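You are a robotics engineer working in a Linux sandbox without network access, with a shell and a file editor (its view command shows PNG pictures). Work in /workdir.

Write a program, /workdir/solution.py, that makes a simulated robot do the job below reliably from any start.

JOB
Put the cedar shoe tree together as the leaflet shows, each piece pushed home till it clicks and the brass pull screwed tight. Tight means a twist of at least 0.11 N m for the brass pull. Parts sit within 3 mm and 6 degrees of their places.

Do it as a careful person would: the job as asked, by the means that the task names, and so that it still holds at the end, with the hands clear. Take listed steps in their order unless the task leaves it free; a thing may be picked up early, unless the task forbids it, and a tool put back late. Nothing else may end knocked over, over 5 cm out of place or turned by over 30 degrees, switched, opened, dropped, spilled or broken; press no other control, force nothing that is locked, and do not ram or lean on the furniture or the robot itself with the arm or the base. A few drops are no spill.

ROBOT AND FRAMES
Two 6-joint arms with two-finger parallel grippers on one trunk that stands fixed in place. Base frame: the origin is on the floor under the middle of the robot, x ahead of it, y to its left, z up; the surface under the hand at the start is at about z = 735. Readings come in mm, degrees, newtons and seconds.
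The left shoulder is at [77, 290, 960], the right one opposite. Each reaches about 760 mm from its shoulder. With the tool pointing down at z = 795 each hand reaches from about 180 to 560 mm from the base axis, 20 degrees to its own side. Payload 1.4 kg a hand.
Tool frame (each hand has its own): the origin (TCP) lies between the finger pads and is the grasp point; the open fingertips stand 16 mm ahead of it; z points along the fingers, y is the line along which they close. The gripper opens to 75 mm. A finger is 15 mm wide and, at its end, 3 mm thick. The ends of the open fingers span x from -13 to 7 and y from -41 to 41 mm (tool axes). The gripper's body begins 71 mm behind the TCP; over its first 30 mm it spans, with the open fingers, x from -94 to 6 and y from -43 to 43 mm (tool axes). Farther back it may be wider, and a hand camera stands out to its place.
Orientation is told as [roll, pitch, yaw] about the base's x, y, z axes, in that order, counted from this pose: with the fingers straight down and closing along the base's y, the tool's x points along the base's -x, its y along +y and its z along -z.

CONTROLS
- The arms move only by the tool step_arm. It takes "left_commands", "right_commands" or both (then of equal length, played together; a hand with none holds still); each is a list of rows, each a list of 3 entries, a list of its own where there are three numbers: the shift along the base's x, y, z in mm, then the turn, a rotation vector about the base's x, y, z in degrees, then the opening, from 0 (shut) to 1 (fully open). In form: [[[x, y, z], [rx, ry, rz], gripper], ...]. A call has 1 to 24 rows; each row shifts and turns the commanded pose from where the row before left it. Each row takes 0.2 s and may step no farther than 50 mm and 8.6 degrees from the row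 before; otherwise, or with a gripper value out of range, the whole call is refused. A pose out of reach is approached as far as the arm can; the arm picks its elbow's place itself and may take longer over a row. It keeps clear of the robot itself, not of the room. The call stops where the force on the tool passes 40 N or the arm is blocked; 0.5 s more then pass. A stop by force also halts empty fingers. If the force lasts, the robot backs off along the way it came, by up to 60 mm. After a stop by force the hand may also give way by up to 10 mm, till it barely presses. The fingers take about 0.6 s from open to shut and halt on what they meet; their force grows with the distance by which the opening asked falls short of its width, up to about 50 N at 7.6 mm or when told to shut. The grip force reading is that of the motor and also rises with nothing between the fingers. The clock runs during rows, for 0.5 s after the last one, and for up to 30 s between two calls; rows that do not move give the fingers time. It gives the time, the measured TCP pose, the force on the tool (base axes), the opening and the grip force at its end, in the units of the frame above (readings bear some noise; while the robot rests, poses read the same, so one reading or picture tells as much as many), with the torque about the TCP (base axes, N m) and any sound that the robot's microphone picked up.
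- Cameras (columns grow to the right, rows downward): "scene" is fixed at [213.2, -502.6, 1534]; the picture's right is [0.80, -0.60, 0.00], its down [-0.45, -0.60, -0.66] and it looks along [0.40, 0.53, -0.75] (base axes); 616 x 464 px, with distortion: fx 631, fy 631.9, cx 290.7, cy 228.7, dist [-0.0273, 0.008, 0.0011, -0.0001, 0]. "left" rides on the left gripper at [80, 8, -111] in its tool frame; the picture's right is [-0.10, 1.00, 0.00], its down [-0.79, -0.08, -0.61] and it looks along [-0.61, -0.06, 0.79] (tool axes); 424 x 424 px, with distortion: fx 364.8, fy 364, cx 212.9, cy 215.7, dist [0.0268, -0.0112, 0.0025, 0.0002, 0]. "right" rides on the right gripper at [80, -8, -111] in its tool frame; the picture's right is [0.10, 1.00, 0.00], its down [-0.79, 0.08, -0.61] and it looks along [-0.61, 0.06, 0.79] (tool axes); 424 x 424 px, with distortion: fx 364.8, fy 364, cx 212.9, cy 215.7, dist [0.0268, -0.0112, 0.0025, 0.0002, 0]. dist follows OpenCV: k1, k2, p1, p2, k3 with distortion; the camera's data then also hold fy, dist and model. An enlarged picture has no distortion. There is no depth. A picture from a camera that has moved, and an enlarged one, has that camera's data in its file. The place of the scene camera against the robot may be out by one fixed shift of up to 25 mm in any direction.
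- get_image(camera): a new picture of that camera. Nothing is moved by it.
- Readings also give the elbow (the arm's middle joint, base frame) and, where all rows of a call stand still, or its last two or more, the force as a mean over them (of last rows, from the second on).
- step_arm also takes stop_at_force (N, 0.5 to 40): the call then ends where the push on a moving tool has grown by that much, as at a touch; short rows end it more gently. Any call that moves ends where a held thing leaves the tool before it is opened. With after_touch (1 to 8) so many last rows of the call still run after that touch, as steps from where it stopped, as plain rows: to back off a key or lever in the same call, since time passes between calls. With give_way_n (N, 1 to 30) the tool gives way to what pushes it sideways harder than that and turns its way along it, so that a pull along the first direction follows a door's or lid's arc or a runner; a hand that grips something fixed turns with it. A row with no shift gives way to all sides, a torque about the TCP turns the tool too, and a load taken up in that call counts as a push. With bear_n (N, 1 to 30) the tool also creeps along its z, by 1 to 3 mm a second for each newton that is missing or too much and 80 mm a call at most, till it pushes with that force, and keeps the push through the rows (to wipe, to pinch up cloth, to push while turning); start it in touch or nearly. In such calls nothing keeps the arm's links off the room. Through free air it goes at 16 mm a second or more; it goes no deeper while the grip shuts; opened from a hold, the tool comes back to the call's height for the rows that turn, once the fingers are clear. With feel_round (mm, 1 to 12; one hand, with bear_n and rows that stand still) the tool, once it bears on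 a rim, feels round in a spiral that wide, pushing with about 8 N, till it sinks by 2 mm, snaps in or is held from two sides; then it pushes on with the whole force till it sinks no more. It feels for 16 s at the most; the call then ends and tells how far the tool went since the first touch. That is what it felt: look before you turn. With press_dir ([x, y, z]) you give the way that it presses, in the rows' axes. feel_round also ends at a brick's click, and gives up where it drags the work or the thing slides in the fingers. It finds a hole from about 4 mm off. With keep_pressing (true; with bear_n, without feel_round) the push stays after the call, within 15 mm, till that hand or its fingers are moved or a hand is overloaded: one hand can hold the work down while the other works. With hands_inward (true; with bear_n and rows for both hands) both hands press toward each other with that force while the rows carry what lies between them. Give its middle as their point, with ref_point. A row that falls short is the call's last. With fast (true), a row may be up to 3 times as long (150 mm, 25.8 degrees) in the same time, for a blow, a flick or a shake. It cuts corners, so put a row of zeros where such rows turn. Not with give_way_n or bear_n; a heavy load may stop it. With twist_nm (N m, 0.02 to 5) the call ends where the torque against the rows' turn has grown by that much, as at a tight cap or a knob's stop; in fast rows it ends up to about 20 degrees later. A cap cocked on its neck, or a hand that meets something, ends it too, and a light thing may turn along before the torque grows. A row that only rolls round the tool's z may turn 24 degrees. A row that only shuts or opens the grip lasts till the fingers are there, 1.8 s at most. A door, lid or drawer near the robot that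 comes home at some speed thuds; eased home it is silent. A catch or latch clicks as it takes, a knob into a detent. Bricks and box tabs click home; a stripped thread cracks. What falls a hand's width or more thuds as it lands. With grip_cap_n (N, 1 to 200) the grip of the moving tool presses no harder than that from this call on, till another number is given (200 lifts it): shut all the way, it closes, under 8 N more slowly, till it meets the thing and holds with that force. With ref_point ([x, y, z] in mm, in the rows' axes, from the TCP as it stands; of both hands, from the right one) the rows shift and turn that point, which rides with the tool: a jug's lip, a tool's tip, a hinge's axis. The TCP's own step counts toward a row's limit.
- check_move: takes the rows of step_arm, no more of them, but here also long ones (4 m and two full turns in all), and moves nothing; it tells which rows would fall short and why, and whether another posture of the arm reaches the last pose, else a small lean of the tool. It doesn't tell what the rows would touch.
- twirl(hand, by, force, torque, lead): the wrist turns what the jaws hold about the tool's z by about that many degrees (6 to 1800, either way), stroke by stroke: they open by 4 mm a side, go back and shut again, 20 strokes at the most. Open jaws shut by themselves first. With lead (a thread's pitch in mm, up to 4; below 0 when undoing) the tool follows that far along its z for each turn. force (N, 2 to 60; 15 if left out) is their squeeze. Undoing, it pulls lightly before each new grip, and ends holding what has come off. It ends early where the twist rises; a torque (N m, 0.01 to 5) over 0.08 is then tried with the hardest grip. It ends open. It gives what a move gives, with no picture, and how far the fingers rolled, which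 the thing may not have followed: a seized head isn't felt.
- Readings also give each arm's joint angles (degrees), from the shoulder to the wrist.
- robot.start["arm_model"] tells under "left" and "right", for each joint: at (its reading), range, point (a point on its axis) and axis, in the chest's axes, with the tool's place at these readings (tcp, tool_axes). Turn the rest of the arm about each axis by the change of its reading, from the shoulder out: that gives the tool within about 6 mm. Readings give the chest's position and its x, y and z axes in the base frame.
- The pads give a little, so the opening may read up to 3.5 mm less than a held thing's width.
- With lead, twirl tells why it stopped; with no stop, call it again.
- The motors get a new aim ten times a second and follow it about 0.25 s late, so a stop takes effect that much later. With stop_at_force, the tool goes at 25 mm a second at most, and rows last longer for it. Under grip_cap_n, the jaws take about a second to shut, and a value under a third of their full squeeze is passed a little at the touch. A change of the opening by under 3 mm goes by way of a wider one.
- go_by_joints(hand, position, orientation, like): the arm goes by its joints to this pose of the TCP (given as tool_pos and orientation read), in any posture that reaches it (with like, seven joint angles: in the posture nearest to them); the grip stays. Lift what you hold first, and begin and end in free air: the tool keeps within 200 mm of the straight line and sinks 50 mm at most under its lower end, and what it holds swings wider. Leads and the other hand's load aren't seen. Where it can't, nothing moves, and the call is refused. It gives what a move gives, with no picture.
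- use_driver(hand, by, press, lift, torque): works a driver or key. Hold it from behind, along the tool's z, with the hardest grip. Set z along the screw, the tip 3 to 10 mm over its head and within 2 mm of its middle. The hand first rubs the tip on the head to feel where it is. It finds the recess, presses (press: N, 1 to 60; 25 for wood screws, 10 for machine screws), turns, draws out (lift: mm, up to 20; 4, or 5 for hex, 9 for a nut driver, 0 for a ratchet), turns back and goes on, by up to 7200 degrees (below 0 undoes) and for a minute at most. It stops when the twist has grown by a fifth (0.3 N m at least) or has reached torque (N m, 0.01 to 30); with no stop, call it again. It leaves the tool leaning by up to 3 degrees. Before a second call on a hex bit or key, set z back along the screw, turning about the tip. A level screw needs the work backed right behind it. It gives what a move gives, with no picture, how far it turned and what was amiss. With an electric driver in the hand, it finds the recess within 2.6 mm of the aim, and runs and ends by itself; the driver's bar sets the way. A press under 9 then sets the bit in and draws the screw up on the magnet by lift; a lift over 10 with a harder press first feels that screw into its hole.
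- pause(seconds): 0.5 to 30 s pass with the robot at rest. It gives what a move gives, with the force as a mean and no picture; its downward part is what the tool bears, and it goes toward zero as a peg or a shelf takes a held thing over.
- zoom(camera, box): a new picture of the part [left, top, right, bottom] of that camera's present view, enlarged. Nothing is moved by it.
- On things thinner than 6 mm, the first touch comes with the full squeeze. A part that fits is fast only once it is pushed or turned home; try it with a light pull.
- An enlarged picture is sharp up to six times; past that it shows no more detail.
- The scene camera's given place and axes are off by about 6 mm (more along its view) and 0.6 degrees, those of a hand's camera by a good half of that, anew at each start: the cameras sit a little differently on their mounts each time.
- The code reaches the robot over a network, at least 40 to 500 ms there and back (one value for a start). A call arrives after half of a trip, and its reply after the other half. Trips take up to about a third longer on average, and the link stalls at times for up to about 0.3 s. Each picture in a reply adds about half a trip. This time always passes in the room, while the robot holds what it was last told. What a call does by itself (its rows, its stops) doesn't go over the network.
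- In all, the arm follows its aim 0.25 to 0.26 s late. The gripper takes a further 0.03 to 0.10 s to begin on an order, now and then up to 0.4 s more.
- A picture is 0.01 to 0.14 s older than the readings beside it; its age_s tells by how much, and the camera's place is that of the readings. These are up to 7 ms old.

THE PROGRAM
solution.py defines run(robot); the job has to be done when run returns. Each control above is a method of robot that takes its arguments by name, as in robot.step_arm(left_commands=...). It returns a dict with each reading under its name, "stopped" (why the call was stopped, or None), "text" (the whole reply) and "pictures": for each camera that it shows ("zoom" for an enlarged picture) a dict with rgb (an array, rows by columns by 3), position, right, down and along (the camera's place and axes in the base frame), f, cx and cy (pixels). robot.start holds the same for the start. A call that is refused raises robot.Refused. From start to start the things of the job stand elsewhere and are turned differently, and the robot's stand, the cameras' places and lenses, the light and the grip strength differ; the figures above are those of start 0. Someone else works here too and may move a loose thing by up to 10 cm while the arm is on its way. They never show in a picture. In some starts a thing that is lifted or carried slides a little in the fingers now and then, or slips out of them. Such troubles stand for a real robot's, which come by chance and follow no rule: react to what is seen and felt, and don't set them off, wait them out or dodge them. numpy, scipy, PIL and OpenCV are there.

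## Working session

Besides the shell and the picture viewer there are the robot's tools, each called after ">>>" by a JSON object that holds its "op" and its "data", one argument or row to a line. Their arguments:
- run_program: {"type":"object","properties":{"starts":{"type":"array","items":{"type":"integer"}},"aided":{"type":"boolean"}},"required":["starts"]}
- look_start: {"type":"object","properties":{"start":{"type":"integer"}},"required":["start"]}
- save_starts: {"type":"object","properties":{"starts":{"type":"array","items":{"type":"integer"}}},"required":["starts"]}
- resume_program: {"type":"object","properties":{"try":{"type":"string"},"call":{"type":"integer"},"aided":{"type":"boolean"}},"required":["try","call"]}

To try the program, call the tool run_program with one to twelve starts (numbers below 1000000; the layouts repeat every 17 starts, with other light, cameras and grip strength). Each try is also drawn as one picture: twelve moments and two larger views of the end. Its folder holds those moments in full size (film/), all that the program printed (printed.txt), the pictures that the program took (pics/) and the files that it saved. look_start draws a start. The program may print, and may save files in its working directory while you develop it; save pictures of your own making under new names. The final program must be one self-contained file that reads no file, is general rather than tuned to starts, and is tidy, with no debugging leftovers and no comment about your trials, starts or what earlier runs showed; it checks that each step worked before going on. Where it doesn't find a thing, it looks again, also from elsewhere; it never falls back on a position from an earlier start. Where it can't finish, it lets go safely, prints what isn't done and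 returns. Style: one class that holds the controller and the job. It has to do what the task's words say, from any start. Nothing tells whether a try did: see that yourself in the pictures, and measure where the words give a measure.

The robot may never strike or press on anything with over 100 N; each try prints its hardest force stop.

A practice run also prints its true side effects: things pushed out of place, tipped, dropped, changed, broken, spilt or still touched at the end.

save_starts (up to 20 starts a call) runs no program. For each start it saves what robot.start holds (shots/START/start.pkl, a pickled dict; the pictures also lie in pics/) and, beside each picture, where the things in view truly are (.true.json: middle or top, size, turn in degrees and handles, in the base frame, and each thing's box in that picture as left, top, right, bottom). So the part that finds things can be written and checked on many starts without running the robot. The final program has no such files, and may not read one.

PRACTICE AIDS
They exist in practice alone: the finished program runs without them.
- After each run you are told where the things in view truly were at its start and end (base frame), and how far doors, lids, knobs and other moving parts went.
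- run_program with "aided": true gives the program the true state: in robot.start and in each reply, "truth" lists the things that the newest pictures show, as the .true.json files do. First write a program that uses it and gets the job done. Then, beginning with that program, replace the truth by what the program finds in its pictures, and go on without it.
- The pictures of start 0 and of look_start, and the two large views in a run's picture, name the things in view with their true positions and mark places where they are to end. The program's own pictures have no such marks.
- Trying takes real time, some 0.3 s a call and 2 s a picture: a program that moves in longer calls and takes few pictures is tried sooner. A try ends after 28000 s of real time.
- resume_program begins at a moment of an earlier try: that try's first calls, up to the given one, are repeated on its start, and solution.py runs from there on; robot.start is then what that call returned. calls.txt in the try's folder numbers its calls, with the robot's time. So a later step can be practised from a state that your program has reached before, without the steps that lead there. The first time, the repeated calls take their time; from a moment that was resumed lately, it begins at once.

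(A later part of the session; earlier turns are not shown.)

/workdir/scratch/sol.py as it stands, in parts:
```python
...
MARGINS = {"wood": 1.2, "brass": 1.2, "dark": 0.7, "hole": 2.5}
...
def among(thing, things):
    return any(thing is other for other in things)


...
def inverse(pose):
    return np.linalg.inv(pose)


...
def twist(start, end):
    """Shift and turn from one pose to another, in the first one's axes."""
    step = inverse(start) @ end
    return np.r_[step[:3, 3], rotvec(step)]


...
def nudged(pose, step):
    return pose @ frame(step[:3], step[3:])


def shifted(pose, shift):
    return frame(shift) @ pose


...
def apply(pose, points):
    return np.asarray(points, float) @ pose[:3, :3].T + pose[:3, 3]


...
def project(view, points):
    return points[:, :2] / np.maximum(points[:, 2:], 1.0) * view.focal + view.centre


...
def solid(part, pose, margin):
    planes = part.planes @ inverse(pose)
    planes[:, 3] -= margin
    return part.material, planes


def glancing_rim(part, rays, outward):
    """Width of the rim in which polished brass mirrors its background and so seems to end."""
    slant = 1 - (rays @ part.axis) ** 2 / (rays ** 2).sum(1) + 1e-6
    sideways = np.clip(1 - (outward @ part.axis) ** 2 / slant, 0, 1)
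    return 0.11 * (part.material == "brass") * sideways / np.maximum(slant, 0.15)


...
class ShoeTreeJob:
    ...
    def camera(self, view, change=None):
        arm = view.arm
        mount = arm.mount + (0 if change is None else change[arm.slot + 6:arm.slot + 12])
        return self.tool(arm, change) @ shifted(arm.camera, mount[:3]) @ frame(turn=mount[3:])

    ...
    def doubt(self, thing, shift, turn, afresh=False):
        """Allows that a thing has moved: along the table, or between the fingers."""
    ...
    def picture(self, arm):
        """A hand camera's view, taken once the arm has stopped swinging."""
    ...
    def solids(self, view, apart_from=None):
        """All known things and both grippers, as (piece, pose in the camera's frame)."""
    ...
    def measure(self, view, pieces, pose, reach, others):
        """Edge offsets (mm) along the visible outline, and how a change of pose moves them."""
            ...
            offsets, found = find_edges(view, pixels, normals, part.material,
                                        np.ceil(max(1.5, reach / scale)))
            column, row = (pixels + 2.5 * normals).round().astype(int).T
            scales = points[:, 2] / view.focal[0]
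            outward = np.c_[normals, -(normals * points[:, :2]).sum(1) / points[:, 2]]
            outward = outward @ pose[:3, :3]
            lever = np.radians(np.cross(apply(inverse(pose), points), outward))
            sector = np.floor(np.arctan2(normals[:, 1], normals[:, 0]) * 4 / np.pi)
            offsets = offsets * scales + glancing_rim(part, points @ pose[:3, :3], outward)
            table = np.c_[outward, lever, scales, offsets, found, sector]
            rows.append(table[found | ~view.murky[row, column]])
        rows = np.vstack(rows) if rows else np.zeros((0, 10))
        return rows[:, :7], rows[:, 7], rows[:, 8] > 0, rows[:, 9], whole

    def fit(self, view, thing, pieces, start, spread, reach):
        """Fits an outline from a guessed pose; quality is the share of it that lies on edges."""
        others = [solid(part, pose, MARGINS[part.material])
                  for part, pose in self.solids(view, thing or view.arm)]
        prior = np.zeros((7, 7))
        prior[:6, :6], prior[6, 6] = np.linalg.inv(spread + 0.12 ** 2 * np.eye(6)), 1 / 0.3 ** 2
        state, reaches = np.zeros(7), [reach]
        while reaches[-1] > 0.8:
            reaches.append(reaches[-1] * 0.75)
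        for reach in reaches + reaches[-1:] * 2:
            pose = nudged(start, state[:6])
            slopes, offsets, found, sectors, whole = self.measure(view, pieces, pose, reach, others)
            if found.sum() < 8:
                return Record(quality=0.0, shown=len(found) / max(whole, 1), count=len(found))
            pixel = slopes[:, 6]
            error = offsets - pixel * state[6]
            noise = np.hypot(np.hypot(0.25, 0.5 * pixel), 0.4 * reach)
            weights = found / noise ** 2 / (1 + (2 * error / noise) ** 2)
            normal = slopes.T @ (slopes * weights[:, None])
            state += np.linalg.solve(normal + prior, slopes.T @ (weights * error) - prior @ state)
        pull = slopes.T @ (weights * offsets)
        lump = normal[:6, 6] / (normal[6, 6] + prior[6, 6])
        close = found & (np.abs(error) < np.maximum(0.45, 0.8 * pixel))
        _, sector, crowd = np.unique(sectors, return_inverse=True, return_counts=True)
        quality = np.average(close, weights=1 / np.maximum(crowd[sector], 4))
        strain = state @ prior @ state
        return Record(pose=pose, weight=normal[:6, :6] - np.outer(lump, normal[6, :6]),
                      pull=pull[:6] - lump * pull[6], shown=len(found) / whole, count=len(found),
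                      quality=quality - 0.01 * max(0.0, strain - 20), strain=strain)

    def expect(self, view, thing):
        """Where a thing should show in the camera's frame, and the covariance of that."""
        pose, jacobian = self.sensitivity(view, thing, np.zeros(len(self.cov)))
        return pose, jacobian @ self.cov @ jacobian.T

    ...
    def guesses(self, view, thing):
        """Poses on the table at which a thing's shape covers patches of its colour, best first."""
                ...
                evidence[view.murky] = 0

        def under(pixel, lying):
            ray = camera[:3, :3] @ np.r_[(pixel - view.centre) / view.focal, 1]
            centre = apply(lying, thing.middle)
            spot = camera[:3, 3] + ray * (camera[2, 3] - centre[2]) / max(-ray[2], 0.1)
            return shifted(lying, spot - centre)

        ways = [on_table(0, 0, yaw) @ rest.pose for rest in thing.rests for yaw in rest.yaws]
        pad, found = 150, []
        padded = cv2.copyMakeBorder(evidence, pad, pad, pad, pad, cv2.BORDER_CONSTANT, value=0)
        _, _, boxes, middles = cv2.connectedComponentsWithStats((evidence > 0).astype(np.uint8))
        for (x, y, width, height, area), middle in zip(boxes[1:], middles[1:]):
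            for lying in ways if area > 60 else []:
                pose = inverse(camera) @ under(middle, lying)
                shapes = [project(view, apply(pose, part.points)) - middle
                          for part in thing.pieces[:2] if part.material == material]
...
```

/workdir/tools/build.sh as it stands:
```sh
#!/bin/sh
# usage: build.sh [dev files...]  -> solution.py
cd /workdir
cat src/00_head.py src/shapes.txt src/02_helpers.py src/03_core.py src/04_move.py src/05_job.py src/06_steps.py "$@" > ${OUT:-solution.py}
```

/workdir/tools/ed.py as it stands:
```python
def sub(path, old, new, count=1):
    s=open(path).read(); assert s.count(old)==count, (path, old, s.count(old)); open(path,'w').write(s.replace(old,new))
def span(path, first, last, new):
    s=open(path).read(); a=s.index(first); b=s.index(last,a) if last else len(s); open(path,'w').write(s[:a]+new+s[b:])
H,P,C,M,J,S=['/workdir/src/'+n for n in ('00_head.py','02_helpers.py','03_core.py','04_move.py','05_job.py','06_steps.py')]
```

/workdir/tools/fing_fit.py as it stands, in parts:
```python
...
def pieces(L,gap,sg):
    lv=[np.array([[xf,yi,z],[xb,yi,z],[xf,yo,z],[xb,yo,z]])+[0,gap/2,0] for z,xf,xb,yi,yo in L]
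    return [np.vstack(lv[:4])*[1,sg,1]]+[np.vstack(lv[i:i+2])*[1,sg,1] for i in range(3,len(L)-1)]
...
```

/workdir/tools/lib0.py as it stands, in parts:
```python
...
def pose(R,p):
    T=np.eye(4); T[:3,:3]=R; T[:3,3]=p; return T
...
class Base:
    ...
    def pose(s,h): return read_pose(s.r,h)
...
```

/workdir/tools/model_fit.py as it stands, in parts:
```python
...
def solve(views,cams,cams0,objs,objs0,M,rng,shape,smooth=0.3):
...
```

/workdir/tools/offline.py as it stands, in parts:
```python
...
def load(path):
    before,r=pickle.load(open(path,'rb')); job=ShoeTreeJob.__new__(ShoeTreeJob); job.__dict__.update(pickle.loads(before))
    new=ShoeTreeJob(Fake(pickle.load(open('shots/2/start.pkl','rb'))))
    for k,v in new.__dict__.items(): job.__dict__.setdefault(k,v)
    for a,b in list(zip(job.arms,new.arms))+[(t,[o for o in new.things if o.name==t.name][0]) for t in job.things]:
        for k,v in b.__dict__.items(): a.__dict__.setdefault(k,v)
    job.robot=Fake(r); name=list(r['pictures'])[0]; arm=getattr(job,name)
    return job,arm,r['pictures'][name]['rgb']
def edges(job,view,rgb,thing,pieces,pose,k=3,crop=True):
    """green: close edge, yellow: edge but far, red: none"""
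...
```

View /workdir/scratch/a.png

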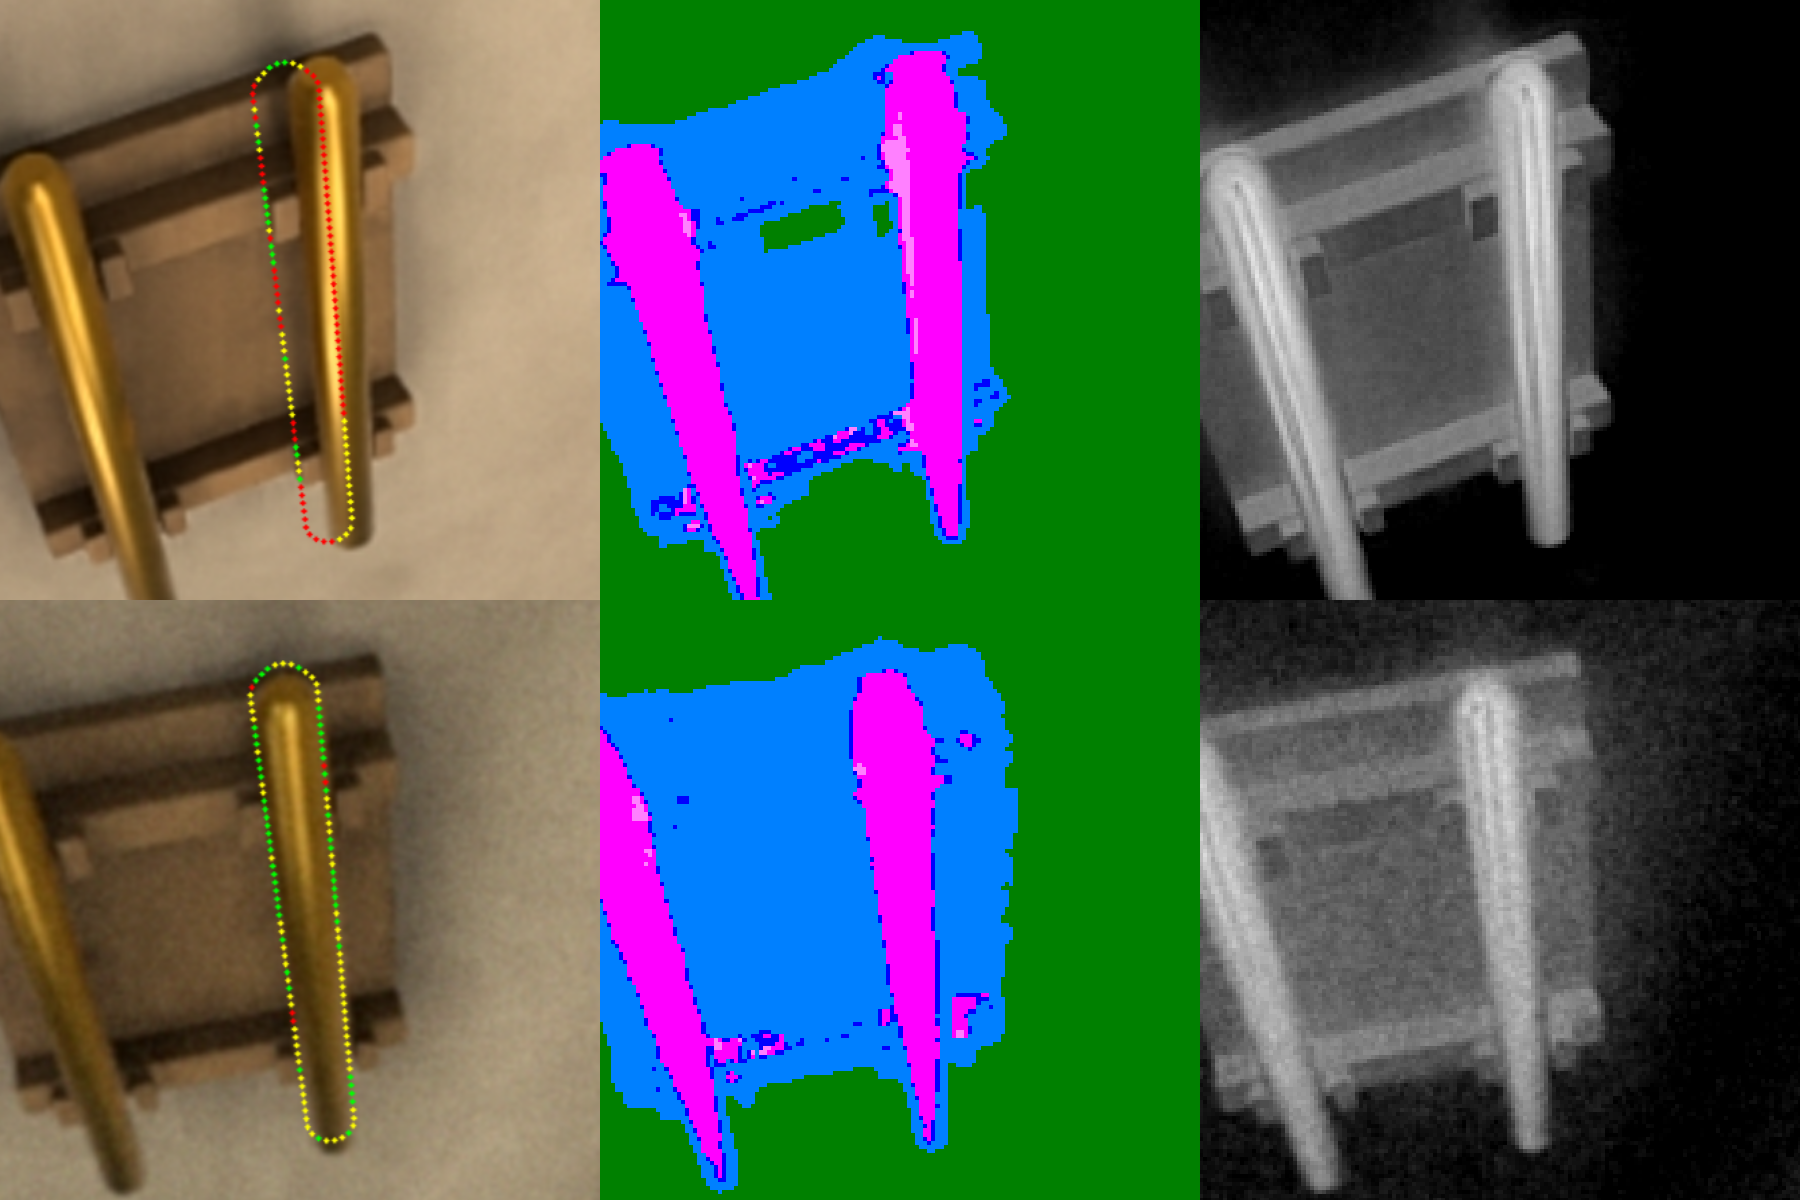

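```bash
cd /workdir && grep -h "track left \(first\|second\) tube:" runs/02[67]_*/log.txt | sed -E 's/.*tube: (\w+) q=\[([^]]*)\].*n=([0-9]+).*/\1 \2 n=\3/' | awk '{printf "%s; ", $0} NR%8==0{print ""}'; cat > scratch/t29.py <<'E'
__import__('sys').path.insert(0,'tools')
from offline import *
ims=[]
for p in sys.argv[1:]:
    job,arm,rgb=load(p); view=job.picture(arm); t=job.tubes[0] if among(job.tubes[0],job.things) else job.tubes[1]
    g=[g for g in job.guesses(view,t) if g[2,3]>750]; g=min(g,key=lambda g:np.linalg.norm(g[:2,3]-t.pose[:2,3]))
    t.pose=g; job.doubt(t,6,8,afresh=True)
    f=job.fit(view,t,t.pieces,*job.expect(view,t),5.0)
    others=[solid(part, pose, MARGINS[part.material]) for part, pose in job.solids(view,t)]
    sl,off,found,sec,whole=job.measure(view,t.pieces,f.pose,1.5,others)
    print(p,round(f.quality,2),round(f.strain,1),'px',sl[:,6].min().round(2),sl[:,6].max().round(2))
    for s in np.unique(sec):
        k=sec==s; print('  ',s,k.sum(),' '.join(f'{o:.1f}' if ok else '--' for o,ok in zip(off[k],found[k]))[:230])
    ims.append(edges(job,view,rgb,t,t.pieces,f.pose))
cv2.imwrite('scratch/a.png',np.hstack(ims))
E
python3 scratch/t29.py runs/027_start25/v086.pkl runs/027_start25/v088.pkl runs/026_start30/v082.pkl
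```

```text
True 0.95 n=83; None 0.52, 0.48 n=78; True 0.78, 0.59 n=130; True 0.89 n=144; True 0.94 n=133; True 0.81 n=133; True 0.68, 0.7 n=136; True 0.8, 0.84 n=139; 
False 0.37, 0.4 n=88; True 0.82, 0.81 n=130; True 0.72, 0.87 n=143; True 0.9 n=149; True 0.92 n=117; True 0.91 n=138; True 0.92 n=138; True 0.97 n=100; 
True 0.99 n=95; True 0.98 n=101; True 0.99 n=97; True 0.97 n=101; True 0.99 n=95; True 0.98 n=101; True 0.99 n=98; True 1.0 n=101; 
True 0.99 n=98; True 0.91 n=46; True 0.68, 0.66 n=15; None 0.57, 0.58 n=125; True 0.87 n=144; True 0.92 n=148; True 0.92 n=116; True 0.8 n=73; 
True 0.76, 0.77 n=129; True 0.89 n=143; True 0.79, 0.78 n=131; True 0.88 n=144; True 0.81 n=148; False 0.36 n=113; False 0.37, 0.37 n=130; True 0.8, 0.81 n=143; 
True 0.98 n=93; True 0.97 n=87; True 0.93 n=123; True 0.88 n=127; True 0.8, 0.94 n=141; True 0.8 n=128; True 0.83 n=133; True 0.67, 0.63 n=126; 
True 0.71, 0.86 n=142; True 1.0 n=31; True 0.99 n=53; None 0.56, 0.52 n=132; False 0.48 n=129; None 0.49, 0.58 n=132; False 0.42 n=129; True 0.52, 0.72 n=132; 
True 0.71, 0.75 n=141; False 0.24 n=41; True 0.49, 0.71 n=126; True 0.76, 0.95 n=140; True 0.91 n=85; True 0.88 n=73; True 0.71, 0.79 n=131; True 0.97 n=144; 
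True 0.81 n=151; True 0.69, 0.71 n=133; True 0.82, 0.9 n=144; True 0.86 n=140; True 0.9 n=147; True 0.93 n=152; False 0.37 n=105; True 0.77, 0.68 n=143; 
True 0.94 n=147; True 0.93 n=68; True 0.75, 0.9 n=70; False 0.47, 0.47 n=124; False 0.38 n=123; True 0.65, 0.69 n=139; False 0.11 n=153; True 0.8, 0.67 n=130; 
True 0.71, 0.79 n=139; True 0.68, 0.81 n=130; True 0.83, 0.84 n=149; True 0.75, 0.77 n=129; True 0.62, 0.57 n=145; True 0.79, 0.5 n=134; True 0.72, 0.8 n=142; True 0.93 n=87; 
True 0.92 n=93; True 0.82, 0.74 n=126; True 0.83 n=124; True 0.85, 0.85 n=142; True 0.85 n=147; True 0.92 n=117; False 0.41, 0.45 n=124; True 0.87 n=142; 
True 0.83, 0.75 n=78; True 0.88 n=81; None 0.59, 0.63 n=127; True 0.86 n=142; True 0.81 n=149; True 0.93 n=118; True 0.56, 0.68 n=125; True 0.88 n=143; 
False 0.28, 0.36 n=125; False 0.32, 0.32 n=125; True 0.76, 0.72 n=125; True 0.91 n=141; True 0.96 n=85; True 0.96 n=82; False 0.12, 0.54 n=97; None 0.54, 0.57 n=126; 
True 0.84 n=126; True 0.87 n=139; True 0.86 n=129; True 0.88 n=125; True 0.92 n=42; False 0.0, 0.0 n=126; True 0.77, 0.5 n=126; True 0.87 n=140; 
True 1.0 n=91; True 0.73, 0.73 n=130; True 0.91 n=144; True 0.92 n=150; True 0.69, 0.7 n=129; True 0.83, 0.87 n=143; True 1.0 n=90; True 0.8, 0.47 n=131; 
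True 0.88 n=144; True 0.94 n=137; False 0.33 n=137; True 0.53, 0.74 n=131; True 0.92 n=142; True 1.0 n=32; True 0.99 n=57; False 0.49, 0.5 n=129; 
False 0.5 n=128; True 0.74, 0.75 n=142; True 0.91 n=138; None 0.55, 0.58 n=125; False 0.39 n=135; True 0.49, 0.7 n=146; False 0.47 n=141; False 0.18, 0.18 n=125; 
True 0.98 n=148; True 0.67, 0.68 n=144; True 0.98 n=151; True 0.99 n=138; True 0.93 n=128; True 0.92 n=144; False 0.03, 0.14 n=118; True 1.0 n=141; 
True 1.0 n=126; True 0.99 n=144; True 1.0 n=128; True 1.0 n=143; True 0.81, 0.89 n=120; True 0.8, 0.84 n=139; True 0.84 n=145; True 0.94 n=115; 
True 0.96 n=99; True 0.95 n=99; True 0.9 n=132; True 0.82 n=84; True 0.86 n=68; True 0.67, 0.66 n=129; True 0.85, 0.85 n=139; True 0.83, 0.72 n=71; 
True 0.84, 0.82 n=69; True 0.8, 0.8 n=130; True 0.82, 0.85 n=142; True 0.91 n=134; True 0.74, 0.7 n=131; True 0.89 n=142; True 0.96 n=68; True 0.83, 0.93 n=70; 
True 0.69, 0.65 n=127; True 0.91 n=141; True 0.84 n=142; True 0.85 n=102; True 0.65, 0.71 n=129; True 0.8, 0.88 n=139; True 0.98 n=85; False 0.01, 0.39 n=89; 
False 0.5, 0.5 n=128; True 0.98 n=91; None 0.51, 0.51 n=125; False 0.5 n=127; True 0.99 n=91; None 0.5, 0.42 n=127; False 0.44 n=129; True 0.98 n=90; 
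True 0.55, 0.66 n=130; True 0.86 n=142; True 0.93 n=146; True 0.92 n=124; True 0.52, 0.73 n=129; True 0.86 n=140; True 0.96 n=84; True 0.95 n=79; 
True 0.85, 0.85 n=128; True 0.96 n=144; True 0.95 n=149; True 0.81, 0.82 n=126; True 0.86 n=142; True 0.98 n=88; True 0.9 n=93; None 0.44, 0.57 n=128; 
False 0.46 n=130; True 0.67, 0.63 n=130; True 0.96 n=144; True 0.82 n=150; True 0.94 n=113; True 0.66, 0.66 n=126; True 0.85 n=141; True 0.95 n=84; 
True 0.92 n=82; True 0.78, 0.78 n=122; True 0.81, 0.86 n=140; True 0.84 n=132; True 0.92 n=130; True 0.77, 0.79 n=123; True 0.85, 0.85 n=139; True 0.76, 0.76 n=82; 
True 0.84, 0.84 n=78; True 0.68, 0.72 n=130; True 0.53, 0.9 n=144; True 0.74, 0.5 n=129; True 0.64, 0.84 n=143; runs/027_start25/v086.pkl 0.62 2.2 px 0.55 0.79
   -4.0 4 -0.4 -0.3 2.0 2.0
   -3.0 2 1.7 1.7
   -2.0 3 1.9 0.3 -0.1
   -1.0 56 -0.1 -0.2 -0.1 -0.0 -0.4 -0.4 1.6 -0.1 1.6 -0.1 -0.4 1.4 -0.4 0.9 0.9 0.9 0.8 -0.4 -0.4 -0.5 -0.5 -0.4 -0.1 -0.2 -0.1 -0.1 -0.1 -0.0 -0.1 -0.1 -0.1 -0.1 -0.2 -0.3 -0.3 -0.3 -0.4 -0.6 -0.7 -0.9 -0.9 -0.8 -0.8 -0.8 -0.9 -0.8 -0.9 -1
   0.0 1 0.3
   1.0 3 1.3 1.8 2.0
   2.0 2 2.0 1.5
   3.0 55 0.5 -0.2 -0.1 -0.1 -0.0 0.1 0.1 0.1 0.0 0.5 -- -0.9 1.9 -0.7 -0.6 -0.5 -0.5 -0.5 -0.4 -0.3 -0.2 -0.2 -0.3 -0.2 -0.2 -0.3 -0.4 -0.2 -0.3 -0.4 -0.3 -0.2 -0.1 -0.1 -0.1 -0.1 -0.4 0.5 0.5 0.3 0.3 0.2 -0.4 -1.0 -0.6 -0.3 -0.7 -0.4 -0.5
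runs/027_start25/v088.pkl 0.58 1.7 px 0.37 0.61
   -4.0 4 0.0 0.6 1.4 0.1
   -3.0 3 -- -- --
   -2.0 4 -- -- -- --
   -1.0 59 1.2 0.5 0.6 0.2 0.1 0.4 0.4 0.2 1.4 -0.0 1.4 1.4 -0.1 -0.1 0.0 0.1 0.0 0.1 -0.0 0.2 0.1 0.1 0.1 0.1 0.0 0.0 0.1 0.1 0.2 0.2 0.0 0.2 0.2 -0.1 0.1 0.0 -0.1 -0.2 -0.4 -0.3 -0.4 -0.6 -0.5 -0.5 -0.6 -0.6 -0.6 -0.6 -0.6 -0.6 -0.2 -0.1 0
   0.0 1 0.1
   1.0 4 -0.1 -0.2 -0.3 -0.1
   2.0 2 0.0 0.3
   3.0 58 0.3 0.4 0.6 0.1 0.2 -0.1 0.3 0.5 -0.3 -0.4 -0.5 -0.6 -0.3 -0.3 -0.6 -0.6 -0.5 -- -0.2 1.8 1.7 -0.2 0.1 -0.0 -0.0 0.1 -0.2 0.1 0.1 0.1 0.2 -0.2 0.1 0.2 0.3 0.1 0.2 0.2 0.2 0.2 0.3 0.1 0.1 0.7 0.6 0.5 0.6 0.6 0.6 0.6 0.9 -0.0 0.1 1.
runs/026_start30/v082.pkl 0.73 2.3 px 0.37 0.61
   -4.0 4 -0.2 -0.4 -0.3 -0.1
   -3.0 3 0.6 0.1 0.5
   -2.0 5 0.8 0.3 0.1 -0.2 -0.3
   -1.0 60 -0.3 -0.1 -0.1 -0.2 -0.2 -0.2 -0.4 -0.1 0.2 2.0 -0.0 1.3 -0.2 0.2 1.5 1.5 1.6 1.5 1.5 -0.1 0.0 -0.3 -0.2 -0.2 0.1 -0.2 -0.3 -0.2 -0.4 -0.1 -0.2 -0.4 -0.2 -0.0 -0.2 0.0 -0.2 -0.1 -0.2 -0.7 -0.3 -0.3 -0.3 -0.5 -0.3 -0.5 -0.6 -1.3 -0
   0.0 2 -0.7 -0.6
   1.0 3 0.6 0.5 0.1
   2.0 2 0.1 -0.3
   3.0 60 -0.1 -0.9 -0.6 -0.7 -0.9 -0.9 -1.1 -1.2 -1.6 -1.1 -1.3 -1.8 -1.3 -1.1 -1.2 -1.0 -1.2 -1.4 -0.3 -0.4 -0.5 -0.2 -0.2 -0.9 -0.3 0.1 -0.3 -0.1 -0.1 -0.5 -0.3 -0.6 -0.2 -0.5 0.1 -0.1 -0.1 -0.1 0.1 0.2 0.0 0.3 0.2 -0.3 0.3 -0.1 -0.2 -0.
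```

View /workdir/scratch/a.png

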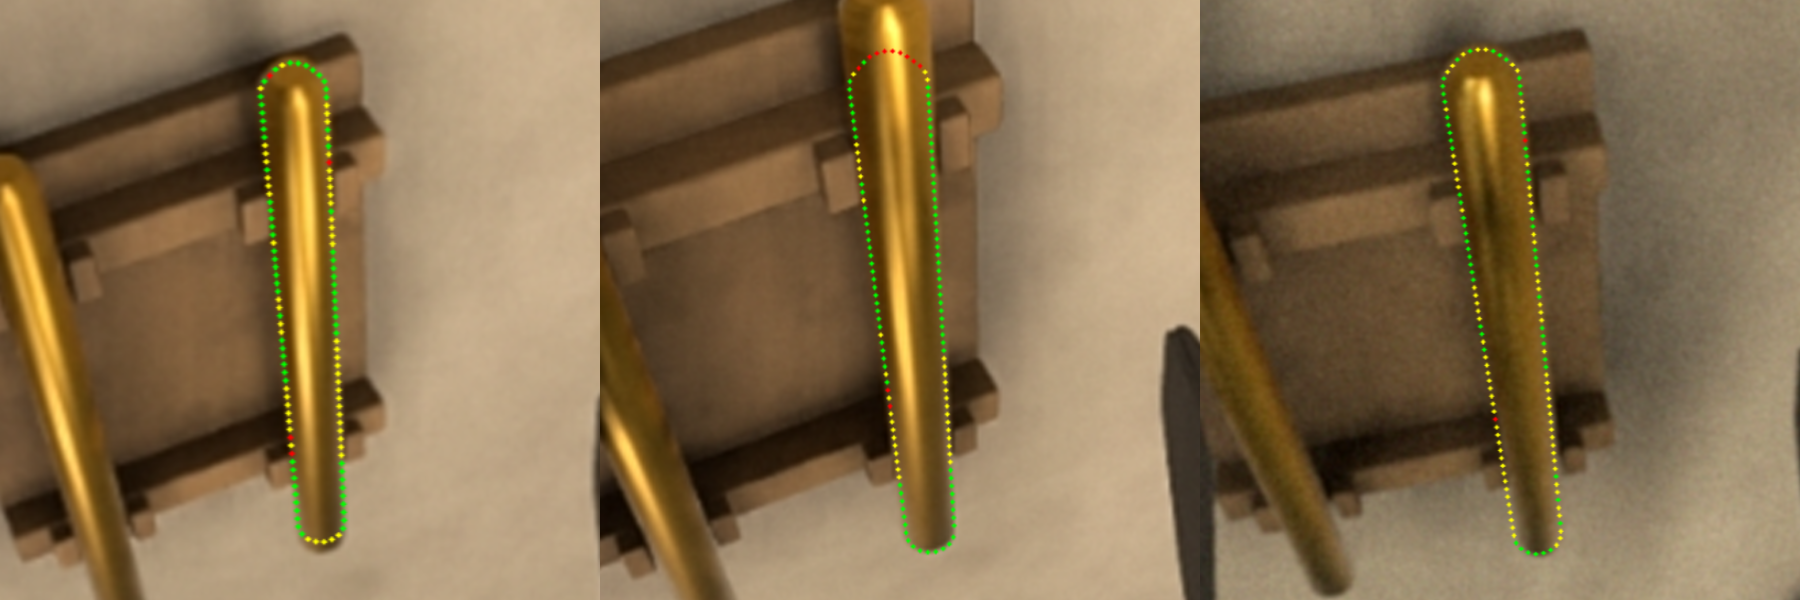

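```bash
cd /workdir && cat > scratch/e3.py <<'E'
import sys; sys.path.insert(0,'tools')
from ed import *
sub(C,'''            offsets = offsets * scales + glancing_rim(part, points @ pose[:3, :3], outward)
            table = np.c_[outward, lever, scales, offsets, found, sector]
''','''            rim = glancing_rim(part, points @ pose[:3, :3], outward)
            table = np.c_[outward, lever, scales, rim, offsets * scales + rim, found, sector]
''')
sub(C,'''np.zeros((0, 10))
        return rows[:, :7], rows[:, 7], rows[:, 8] > 0, rows[:, 9], whole''','''np.zeros((0, 11))
        return rows[:, :8], rows[:, 8], rows[:, 9] > 0, rows[:, 10], whole''')
span(C,'        prior = np.zeros((7, 7))','    def expect','''        # Beside the pose, two biases are fitted: of all edges, and of the brass's mirroring rim.
        prior = np.diag(1 / np.r_[np.ones(6), 0.3, 0.05 if thing and thing.holder else RIM] ** 2)
        prior[:6, :6] = np.linalg.inv(spread + 0.12 ** 2 * np.eye(6))
        state, reaches = np.zeros(8), [reach]
        while reaches[-1] > 0.8:
            reaches.append(reaches[-1] * 0.75)
        for reach in reaches + reaches[-1:] * 2:
            pose = nudged(start, state[:6])
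            slopes, offsets, found, sectors, whole = self.measure(view, pieces, pose, reach, others)
            if found.sum() < 8:
                return Record(quality=0.0, shown=len(found) / max(whole, 1), count=len(found))
            pixel, error = slopes[:, 6], offsets - slopes[:, 6:] @ state[6:]
            noise = np.hypot(np.hypot(0.25, 0.5 * pixel), RIMNOISE * slopes[:, 7])
            noise = np.hypot(noise, 0.4 * reach)
            weights = found / noise ** 2 / (1 + (2 * error / noise) ** 2)
            normal = slopes.T @ (slopes * weights[:, None])
            state += np.linalg.solve(normal + prior, slopes.T @ (weights * error) - prior @ state)
        pull = slopes.T @ (weights * offsets)
        lump = normal[:6, 6:] @ np.linalg.inv(normal[6:, 6:] + prior[6:, 6:])
        close = found & (np.abs(error) < np.maximum(0.45, 0.8 * pixel) + RIMTOL * slopes[:, 7])
        _, sector, crowd = np.unique(sectors, return_inverse=True, return_counts=True)
        quality = np.average(close, weights=1 / np.maximum(crowd[sector], 4))
        strain = state @ prior @ state
        return Record(pose=pose, weight=normal[:6, :6] - lump @ normal[6:, :6],
                      pull=pull[:6] - lump @ pull[6:], shown=len(found) / whole, count=len(found),
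                      quality=quality - 0.01 * max(0.0, strain - 20), strain=strain)

''')
sub(H,'TIGHT =','RIM, RIMNOISE, RIMTOL = 1.0, 0.0, 0.0\nTIGHT =')
E
python3 scratch/e3.py; cat > scratch/t30.py <<'E'
__import__('sys').path.insert(0,'tools')
from offline import *
import glob,re
cases=[]
for d in sorted(glob.glob('runs/02[67]_*')):
    for l in open(d+'/log.txt'):
        m=re.match(r'\[(\d+)\] track left (first|second) tube: .*q=\[[^,]*,.* n=(\d+)',l)
        if m and int(m[3])>110:
            n=int(m[1])
            if d.endswith('027_start25') and n>88 or d.endswith('026_start18') and n>104: continue
            cases.append((f'{d}/v{n:03d}.pkl',m[2]))
cases=cases[::2]; print(len(cases))
L=[]
for p,w in cases:
    job,arm,rgb=load(p); view=job.picture(arm); t=[t for t in job.tubes if t.name.startswith(w)][0]
    G=[g for g in job.guesses(view,t) if np.linalg.norm(g[:2,3]-t.pose[:2,3])<30]
    L.append((job,view,t,G))
for par in eval(sys.argv[1]):
    sol.RIM,sol.RIMNOISE,sol.RIMTOL=par; R=[]
    for job,view,t,G in L:
        k,c=t.pose,job.cov.copy(); best=[-99,-99]; q=[0,0]
        for g in G:
            t.pose=g; job.doubt(t,6,8,afresh=True)
            f=job.fit(view,t,t.pieces,*job.expect(view,t),5.0); t.pose,job.cov=k,c.copy()
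            i=int(g[2,3]<745)
            if f.quality>0 and 100*f.quality-f.strain>best[i]: best[i]=100*f.quality-f.strain; q[i]=f.quality
        pose,spread=job.expect(view,t); sg=np.sqrt(np.diag(spread))
        tq=job.fit(view,t,t.pieces,pose,spread,np.clip(2*(sg[:3].max()+.8*sg[3:].max()),2,10)).quality
        R.append(q+best+[tq])
    R=np.array(R); pc=lambda a:np.percentile(a,[0,10,25,50,90]).round(2).tolist()
    print(par,'rest q',pc(R[:,0]),'table q',pc(R[:,1]),'score diff',pc(R[:,2]-R[:,3]),'track',pc(R[:,4]))
E
python3 scratch/t30.py "[(0.05,0,0),(1,0,0),(2,0,0),(1,1,0),(1,2,0),(1,1,0.7),(1,2,1)]"
```

```text
40
(0.05, 0, 0) rest q [0.0, 0.25, 0.27, 0.59, 0.78] table q [0.0, 0.36, 0.52, 0.56, 0.6] score diff [-32.93, -31.06, -24.83, 2.54, 22.42] track [0.21, 0.49, 0.62, 0.74, 0.85]
(1, 0, 0) rest q [0.0, 0.25, 0.3, 0.59, 0.81] table q [0.0, 0.35, 0.51, 0.55, 0.63] score diff [-32.15, -30.78, -22.61, 9.11, 25.5] track [0.2, 0.53, 0.63, 0.8, 0.89]
(2, 0, 0) rest q [0.0, 0.26, 0.3, 0.6, 0.82] table q [0.0, 0.38, 0.53, 0.56, 0.62] score diff [-33.04, -28.22, -22.87, 8.82, 26.0] track [0.2, 0.53, 0.66, 0.79, 0.89]
(1, 1, 0) rest q [0.0, 0.25, 0.29, 0.59, 0.82] table q [0.0, 0.36, 0.52, 0.55, 0.63] score diff [-32.21, -29.64, -22.19, 10.55, 25.67] track [0.2, 0.52, 0.64, 0.8, 0.89]
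(1, 2, 0) rest q [0.0, 0.26, 0.3, 0.6, 0.82] table q [0.0, 0.37, 0.52, 0.55, 0.63] score diff [-32.07, -27.21, -22.48, 11.27, 25.26] track [0.2, 0.52, 0.63, 0.78, 0.89]
(1, 1, 0.7) rest q [0.0, 0.29, 0.34, 0.64, 0.85] table q [0.0, 0.48, 0.58, 0.6, 0.67] score diff [-34.65, -29.88, -26.44, 9.21, 26.87] track [0.2, 0.59, 0.64, 0.83, 0.93]
(1, 2, 1) rest q [0.0, 0.3, 0.34, 0.65, 0.86] table q [0.0, 0.53, 0.58, 0.61, 0.68] score diff [-32.88, -29.74, -26.2, 8.31, 25.1] track [0.21, 0.56, 0.69, 0.84, 0.95]
```

```bash
cd /workdir && python3 - <<'E'
s=open('scratch/t30.py').read()
s=s[:s.index('for par in')]+'''
ims=[]
for (p,w),(job,view,t,G) in zip(cases,L):
    k,c=t.pose,job.cov.copy(); F=[]
    for g in G:
        if g[2,3]<745: continue
        t.pose=g; job.doubt(t,6,8,afresh=True); e=job.expect(view,t)
        f=job.fit(view,t,t.pieces,*e,5.0); t.pose,job.cov=k,c.copy(); f.start=e[0]; f.g=g; F.append(f)
    f=max(F,key=lambda f:f.quality) if F else None
    if f is None or f.quality<0.6:
        print(p,len(G),f and (round(f.quality,2),twist(k,f.g),twist(f.start,f.pose) if f.quality else ''))
        if f and f.quality and len(ims)<12: ims.append(cv2.resize(edges(job,view,load(p)[2],t,t.pieces,f.pose),(400,400)))
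ims+=[ims[0]*0]*(-len(ims)%4)
cv2.imwrite('scratch/a.png',np.vstack([np.hstack(ims[i:i+4]) for i in range(0,len(ims),4)]))
'''
open('scratch/t31.py','w').write(s)
E
python3 scratch/t31.py
```

```text
40
runs/026_start11/v175.pkl 2 (np.float64(0.59), array([19.7,  1.5,  0. ,  0. ,  0. , -1.5]), array([-13.1,   0.9,  -0.5,  -0.1,   0.1,   1.6]))
runs/026_start24/v137.pkl 2 (np.float64(0.27), array([19.1,  3.4,  0. ,  0. ,  0. ,  0.2]), array([-6.5, -0.4,  0.3, -0. ,  0.1, -0.2]))
runs/026_start24/v182.pkl 2 (np.float64(0.25), array([25.2,  2.7,  0. ,  0. ,  0. ,  0.8]), array([-7.5, -1.6, -0.4, -0.1,  0.1, -0.8]))
runs/026_start25/v108.pkl 2 (np.float64(0.54), array([ 9.4,  9.2,  0. ,  0. ,  0. , -0.1]), array([-4.3, -1. ,  3.6,  0.1, -0.5,  0.1]))
runs/026_start25/v117.pkl 2 (np.float64(0.26), array([19.1,  3.4,  0. ,  0. ,  0. ,  1.2]), array([-3. , -0.7, -0.4, -0.1,  0.1, -1. ]))
runs/026_start25/v161.pkl 2 (np.float64(0.25), array([24.9,  1.3,  0. ,  0. ,  0. ,  0.7]), array([-4.7, -1. , -0.8, -0.1,  0. , -1. ]))
runs/026_start30/v108.pkl 2 (np.float64(0.3), array([20.9,  0.4,  0. ,  0. ,  0. , -0.4]), array([-6.7,  0.1, -1.1, -0.1,  0.2,  0.8]))
runs/026_start30/v121.pkl 1 (np.float64(0.29), array([28.9,  2.4,  0. ,  0. ,  0. ,  0.2]), array([-6. , -1.6, -2.7, -0.3,  0.2, -0.4]))
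runs/026_start30/v256.pkl 2 (np.float64(0.25), array([22. ,  1. ,  0. ,  0. ,  0. , -0.7]), array([-7.3,  0.2, -1. , -0.1,  0.2,  0.6]))
runs/026_start32/v083.pkl 2 (np.float64(0.27), array([19.8,  2.6,  0. ,  0. ,  0. ,  1.2]), array([-3.9, -1.8, -0.2, -0. ,  0.1, -1.1]))
runs/027_start17/v259.pkl 0 None
runs/027_start18/v127.pkl 2 (np.float64(0.25), array([19.2, -1.5,  0. ,  0. ,  0. , -2.8]), array([-3.1,  2.2, -0.3, -0. ,  0. ,  2.8]))
runs/027_start25/v088.pkl 2 (np.float64(0.58), array([ 9.7, -1.8, 13.5,  0. ,  0. , -0.4]), array([-9.5,  0.7, -2.7, -0.2,  0.1,  0.7]))
runs/027_start26/v081.pkl 2 (np.float64(0.31), array([17.3, -2.2,  0. ,  0. ,  0. , -2.5]), array([-9.3,  1.7, -0.2, -0.1,  0. ,  2.8]))
runs/027_start26/v125.pkl 2 (np.float64(0.35), array([19.2, -3.1,  0. ,  0. ,  0. , -2.4]), array([-4.9,  1.8, -0.2, -0. ,  0. ,  2.2]))
runs/027_start29/v089.pkl 2 (np.float64(0.55), array([13.7,  0.5,  0. ,  0. ,  0. , -1.4]), array([-12.2,   1. ,  -0.7,  -0.1,   0.1,   1.3]))
runs/027_start30/v125.pkl 2 (np.float64(0.23), array([27.8, -1.1,  0. ,  0. ,  0. , -0.6]), array([-8.1, -0.5, -1.7, -0.2,  0.2,  0.1]))
runs/027_start5/v184.pkl 2 (np.float64(0.31), array([20.5,  3.6,  0. ,  0. ,  0. ,  2.7]), array([-6.8, -2.5, -1. , -0. ,  0.2, -2.5]))
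runs/027_start5/v229.pkl 2 (np.float64(0.51), array([15.7, -3.9,  0. ,  0. ,  0. , -3. ]), array([-8. ,  1.5, -2.6, -0.2,  0.4,  2.5]))
runs/027_start50/v092.pkl 2 (np.float64(0.32), array([20.6,  4.2,  0. ,  0. ,  0. ,  1.6]), array([-6.4, -2.3, -0.5, -0.1,  0.2, -1.5]))
runs/027_start50/v134.pkl 2 (np.float64(0.32), array([20.1,  2.5,  0. ,  0. ,  0. ,  1.5]), array([-7.9, -1.6, -0.8, -0.1,  0.2, -1.6]))
```

View /workdir/scratch/a.png

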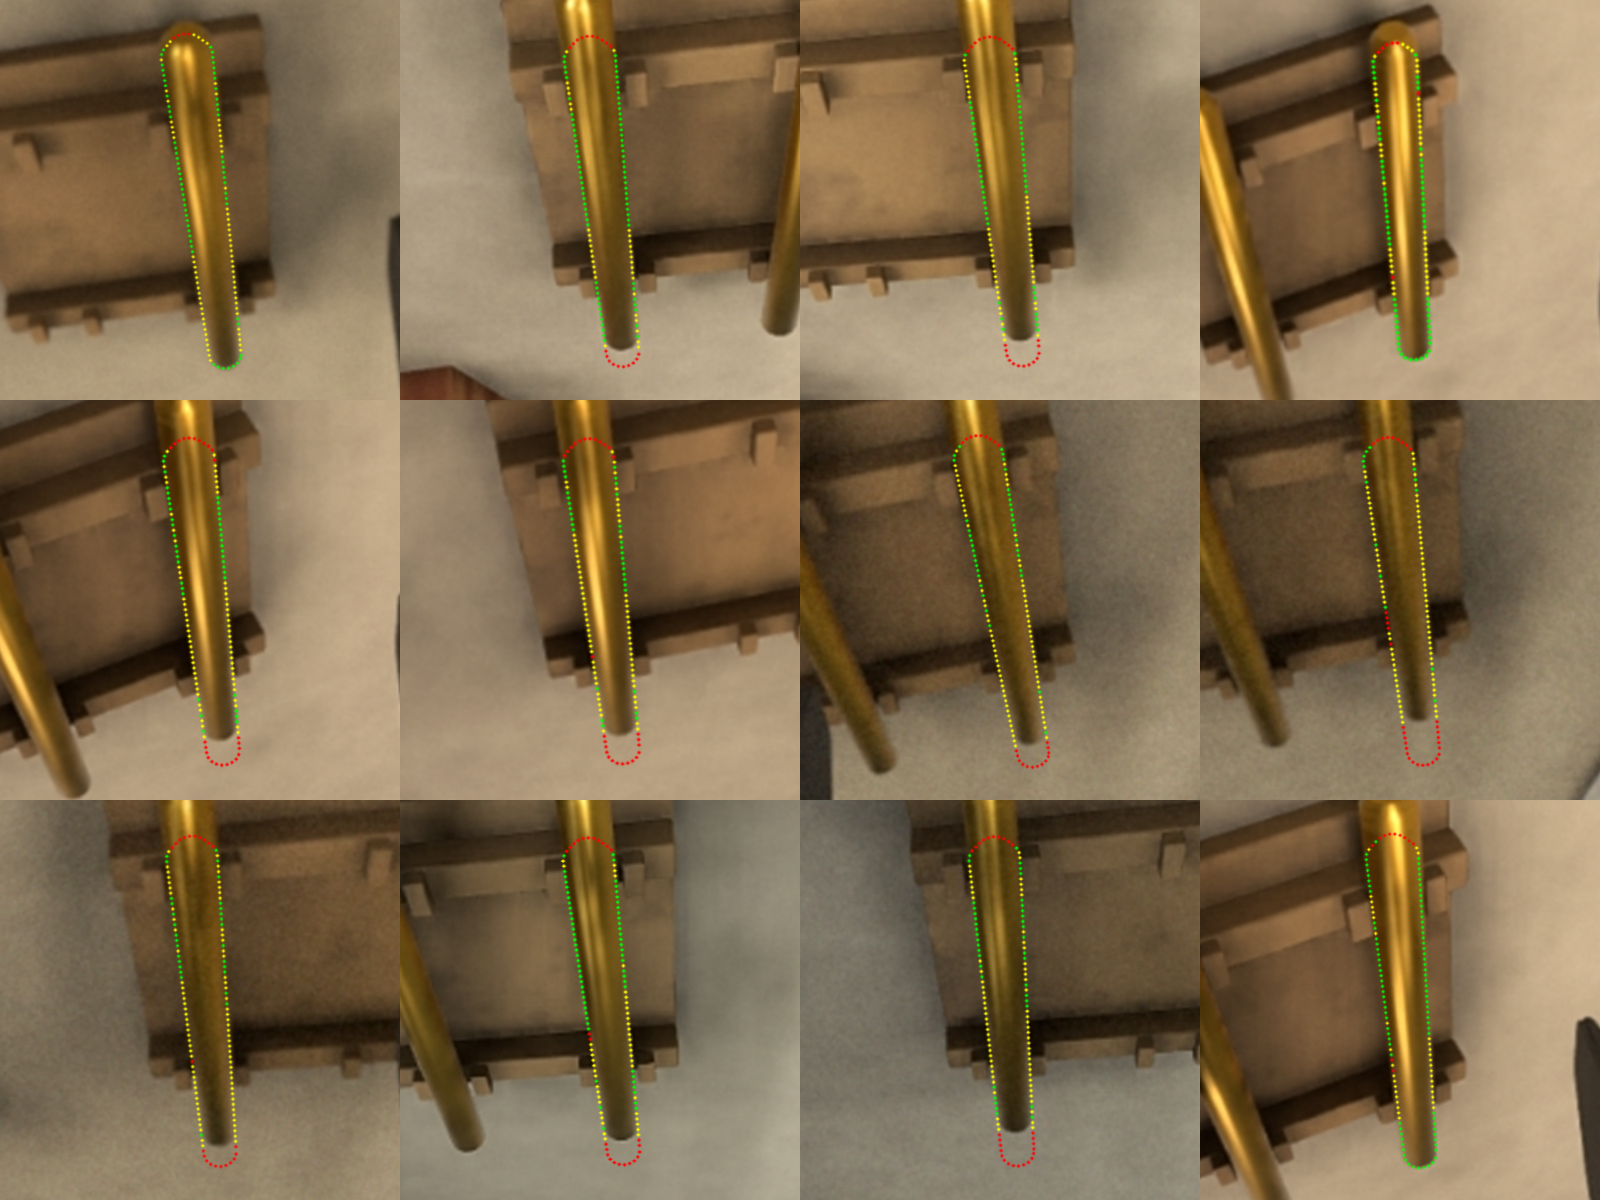

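```bash
cd /workdir && cat > scratch/e4.py <<'E'
import sys; sys.path.insert(0,'tools')
from ed import *
span(C,'        def under(pixel, lying):','        ways = [','''        def under(pixel, lying):
            """The thing, lying this way, where its outline shows round this pixel."""
            aim, centre = pixel, apply(lying, thing.middle)
            for _ in range(3):
                ray = camera[:3, :3] @ np.r_[(aim - view.centre) / view.focal, 1]
                spot = camera[:3, 3] + ray * (camera[2, 3] - centre[2]) / max(-ray[2], 0.1)
                pose = shifted(lying, spot - centre)
                corners = apply(inverse(camera) @ pose, thing.pieces[0].points)
                aim = aim + np.clip(pixel - project(view, corners).mean(0), -50, 50)
            return pose

''')
E
python3 scratch/e4.py; python3 scratch/t30.py "[(0.05,0,0),(1,0,0),(1,1,0.7),(1.5,1.5,1)]"
```

```text
40
(0.05, 0, 0) rest q [0.0, 0.65, 0.72, 0.77, 0.88] table q [0.0, 0.51, 0.56, 0.67, 0.81] score diff [-31.35, -3.15, 4.48, 9.26, 25.29] track [0.21, 0.49, 0.62, 0.74, 0.85]
(1, 0, 0) rest q [0.0, 0.66, 0.74, 0.84, 0.92] table q [0.0, 0.51, 0.55, 0.66, 0.81] score diff [-19.69, 4.52, 9.36, 16.27, 27.19] track [0.2, 0.53, 0.63, 0.8, 0.89]
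(1, 1, 0.7) rest q [0.0, 0.69, 0.81, 0.9, 0.97] table q [0.0, 0.57, 0.62, 0.74, 0.88] score diff [-12.83, -0.13, 6.4, 12.46, 22.54] track [0.2, 0.59, 0.64, 0.83, 0.93]
(1.5, 1.5, 1) rest q [0.0, 0.7, 0.82, 0.91, 0.99] table q [0.0, 0.58, 0.64, 0.75, 0.9] score diff [-21.45, 1.01, 6.26, 11.69, 24.55] track [0.21, 0.55, 0.7, 0.84, 0.95]
```

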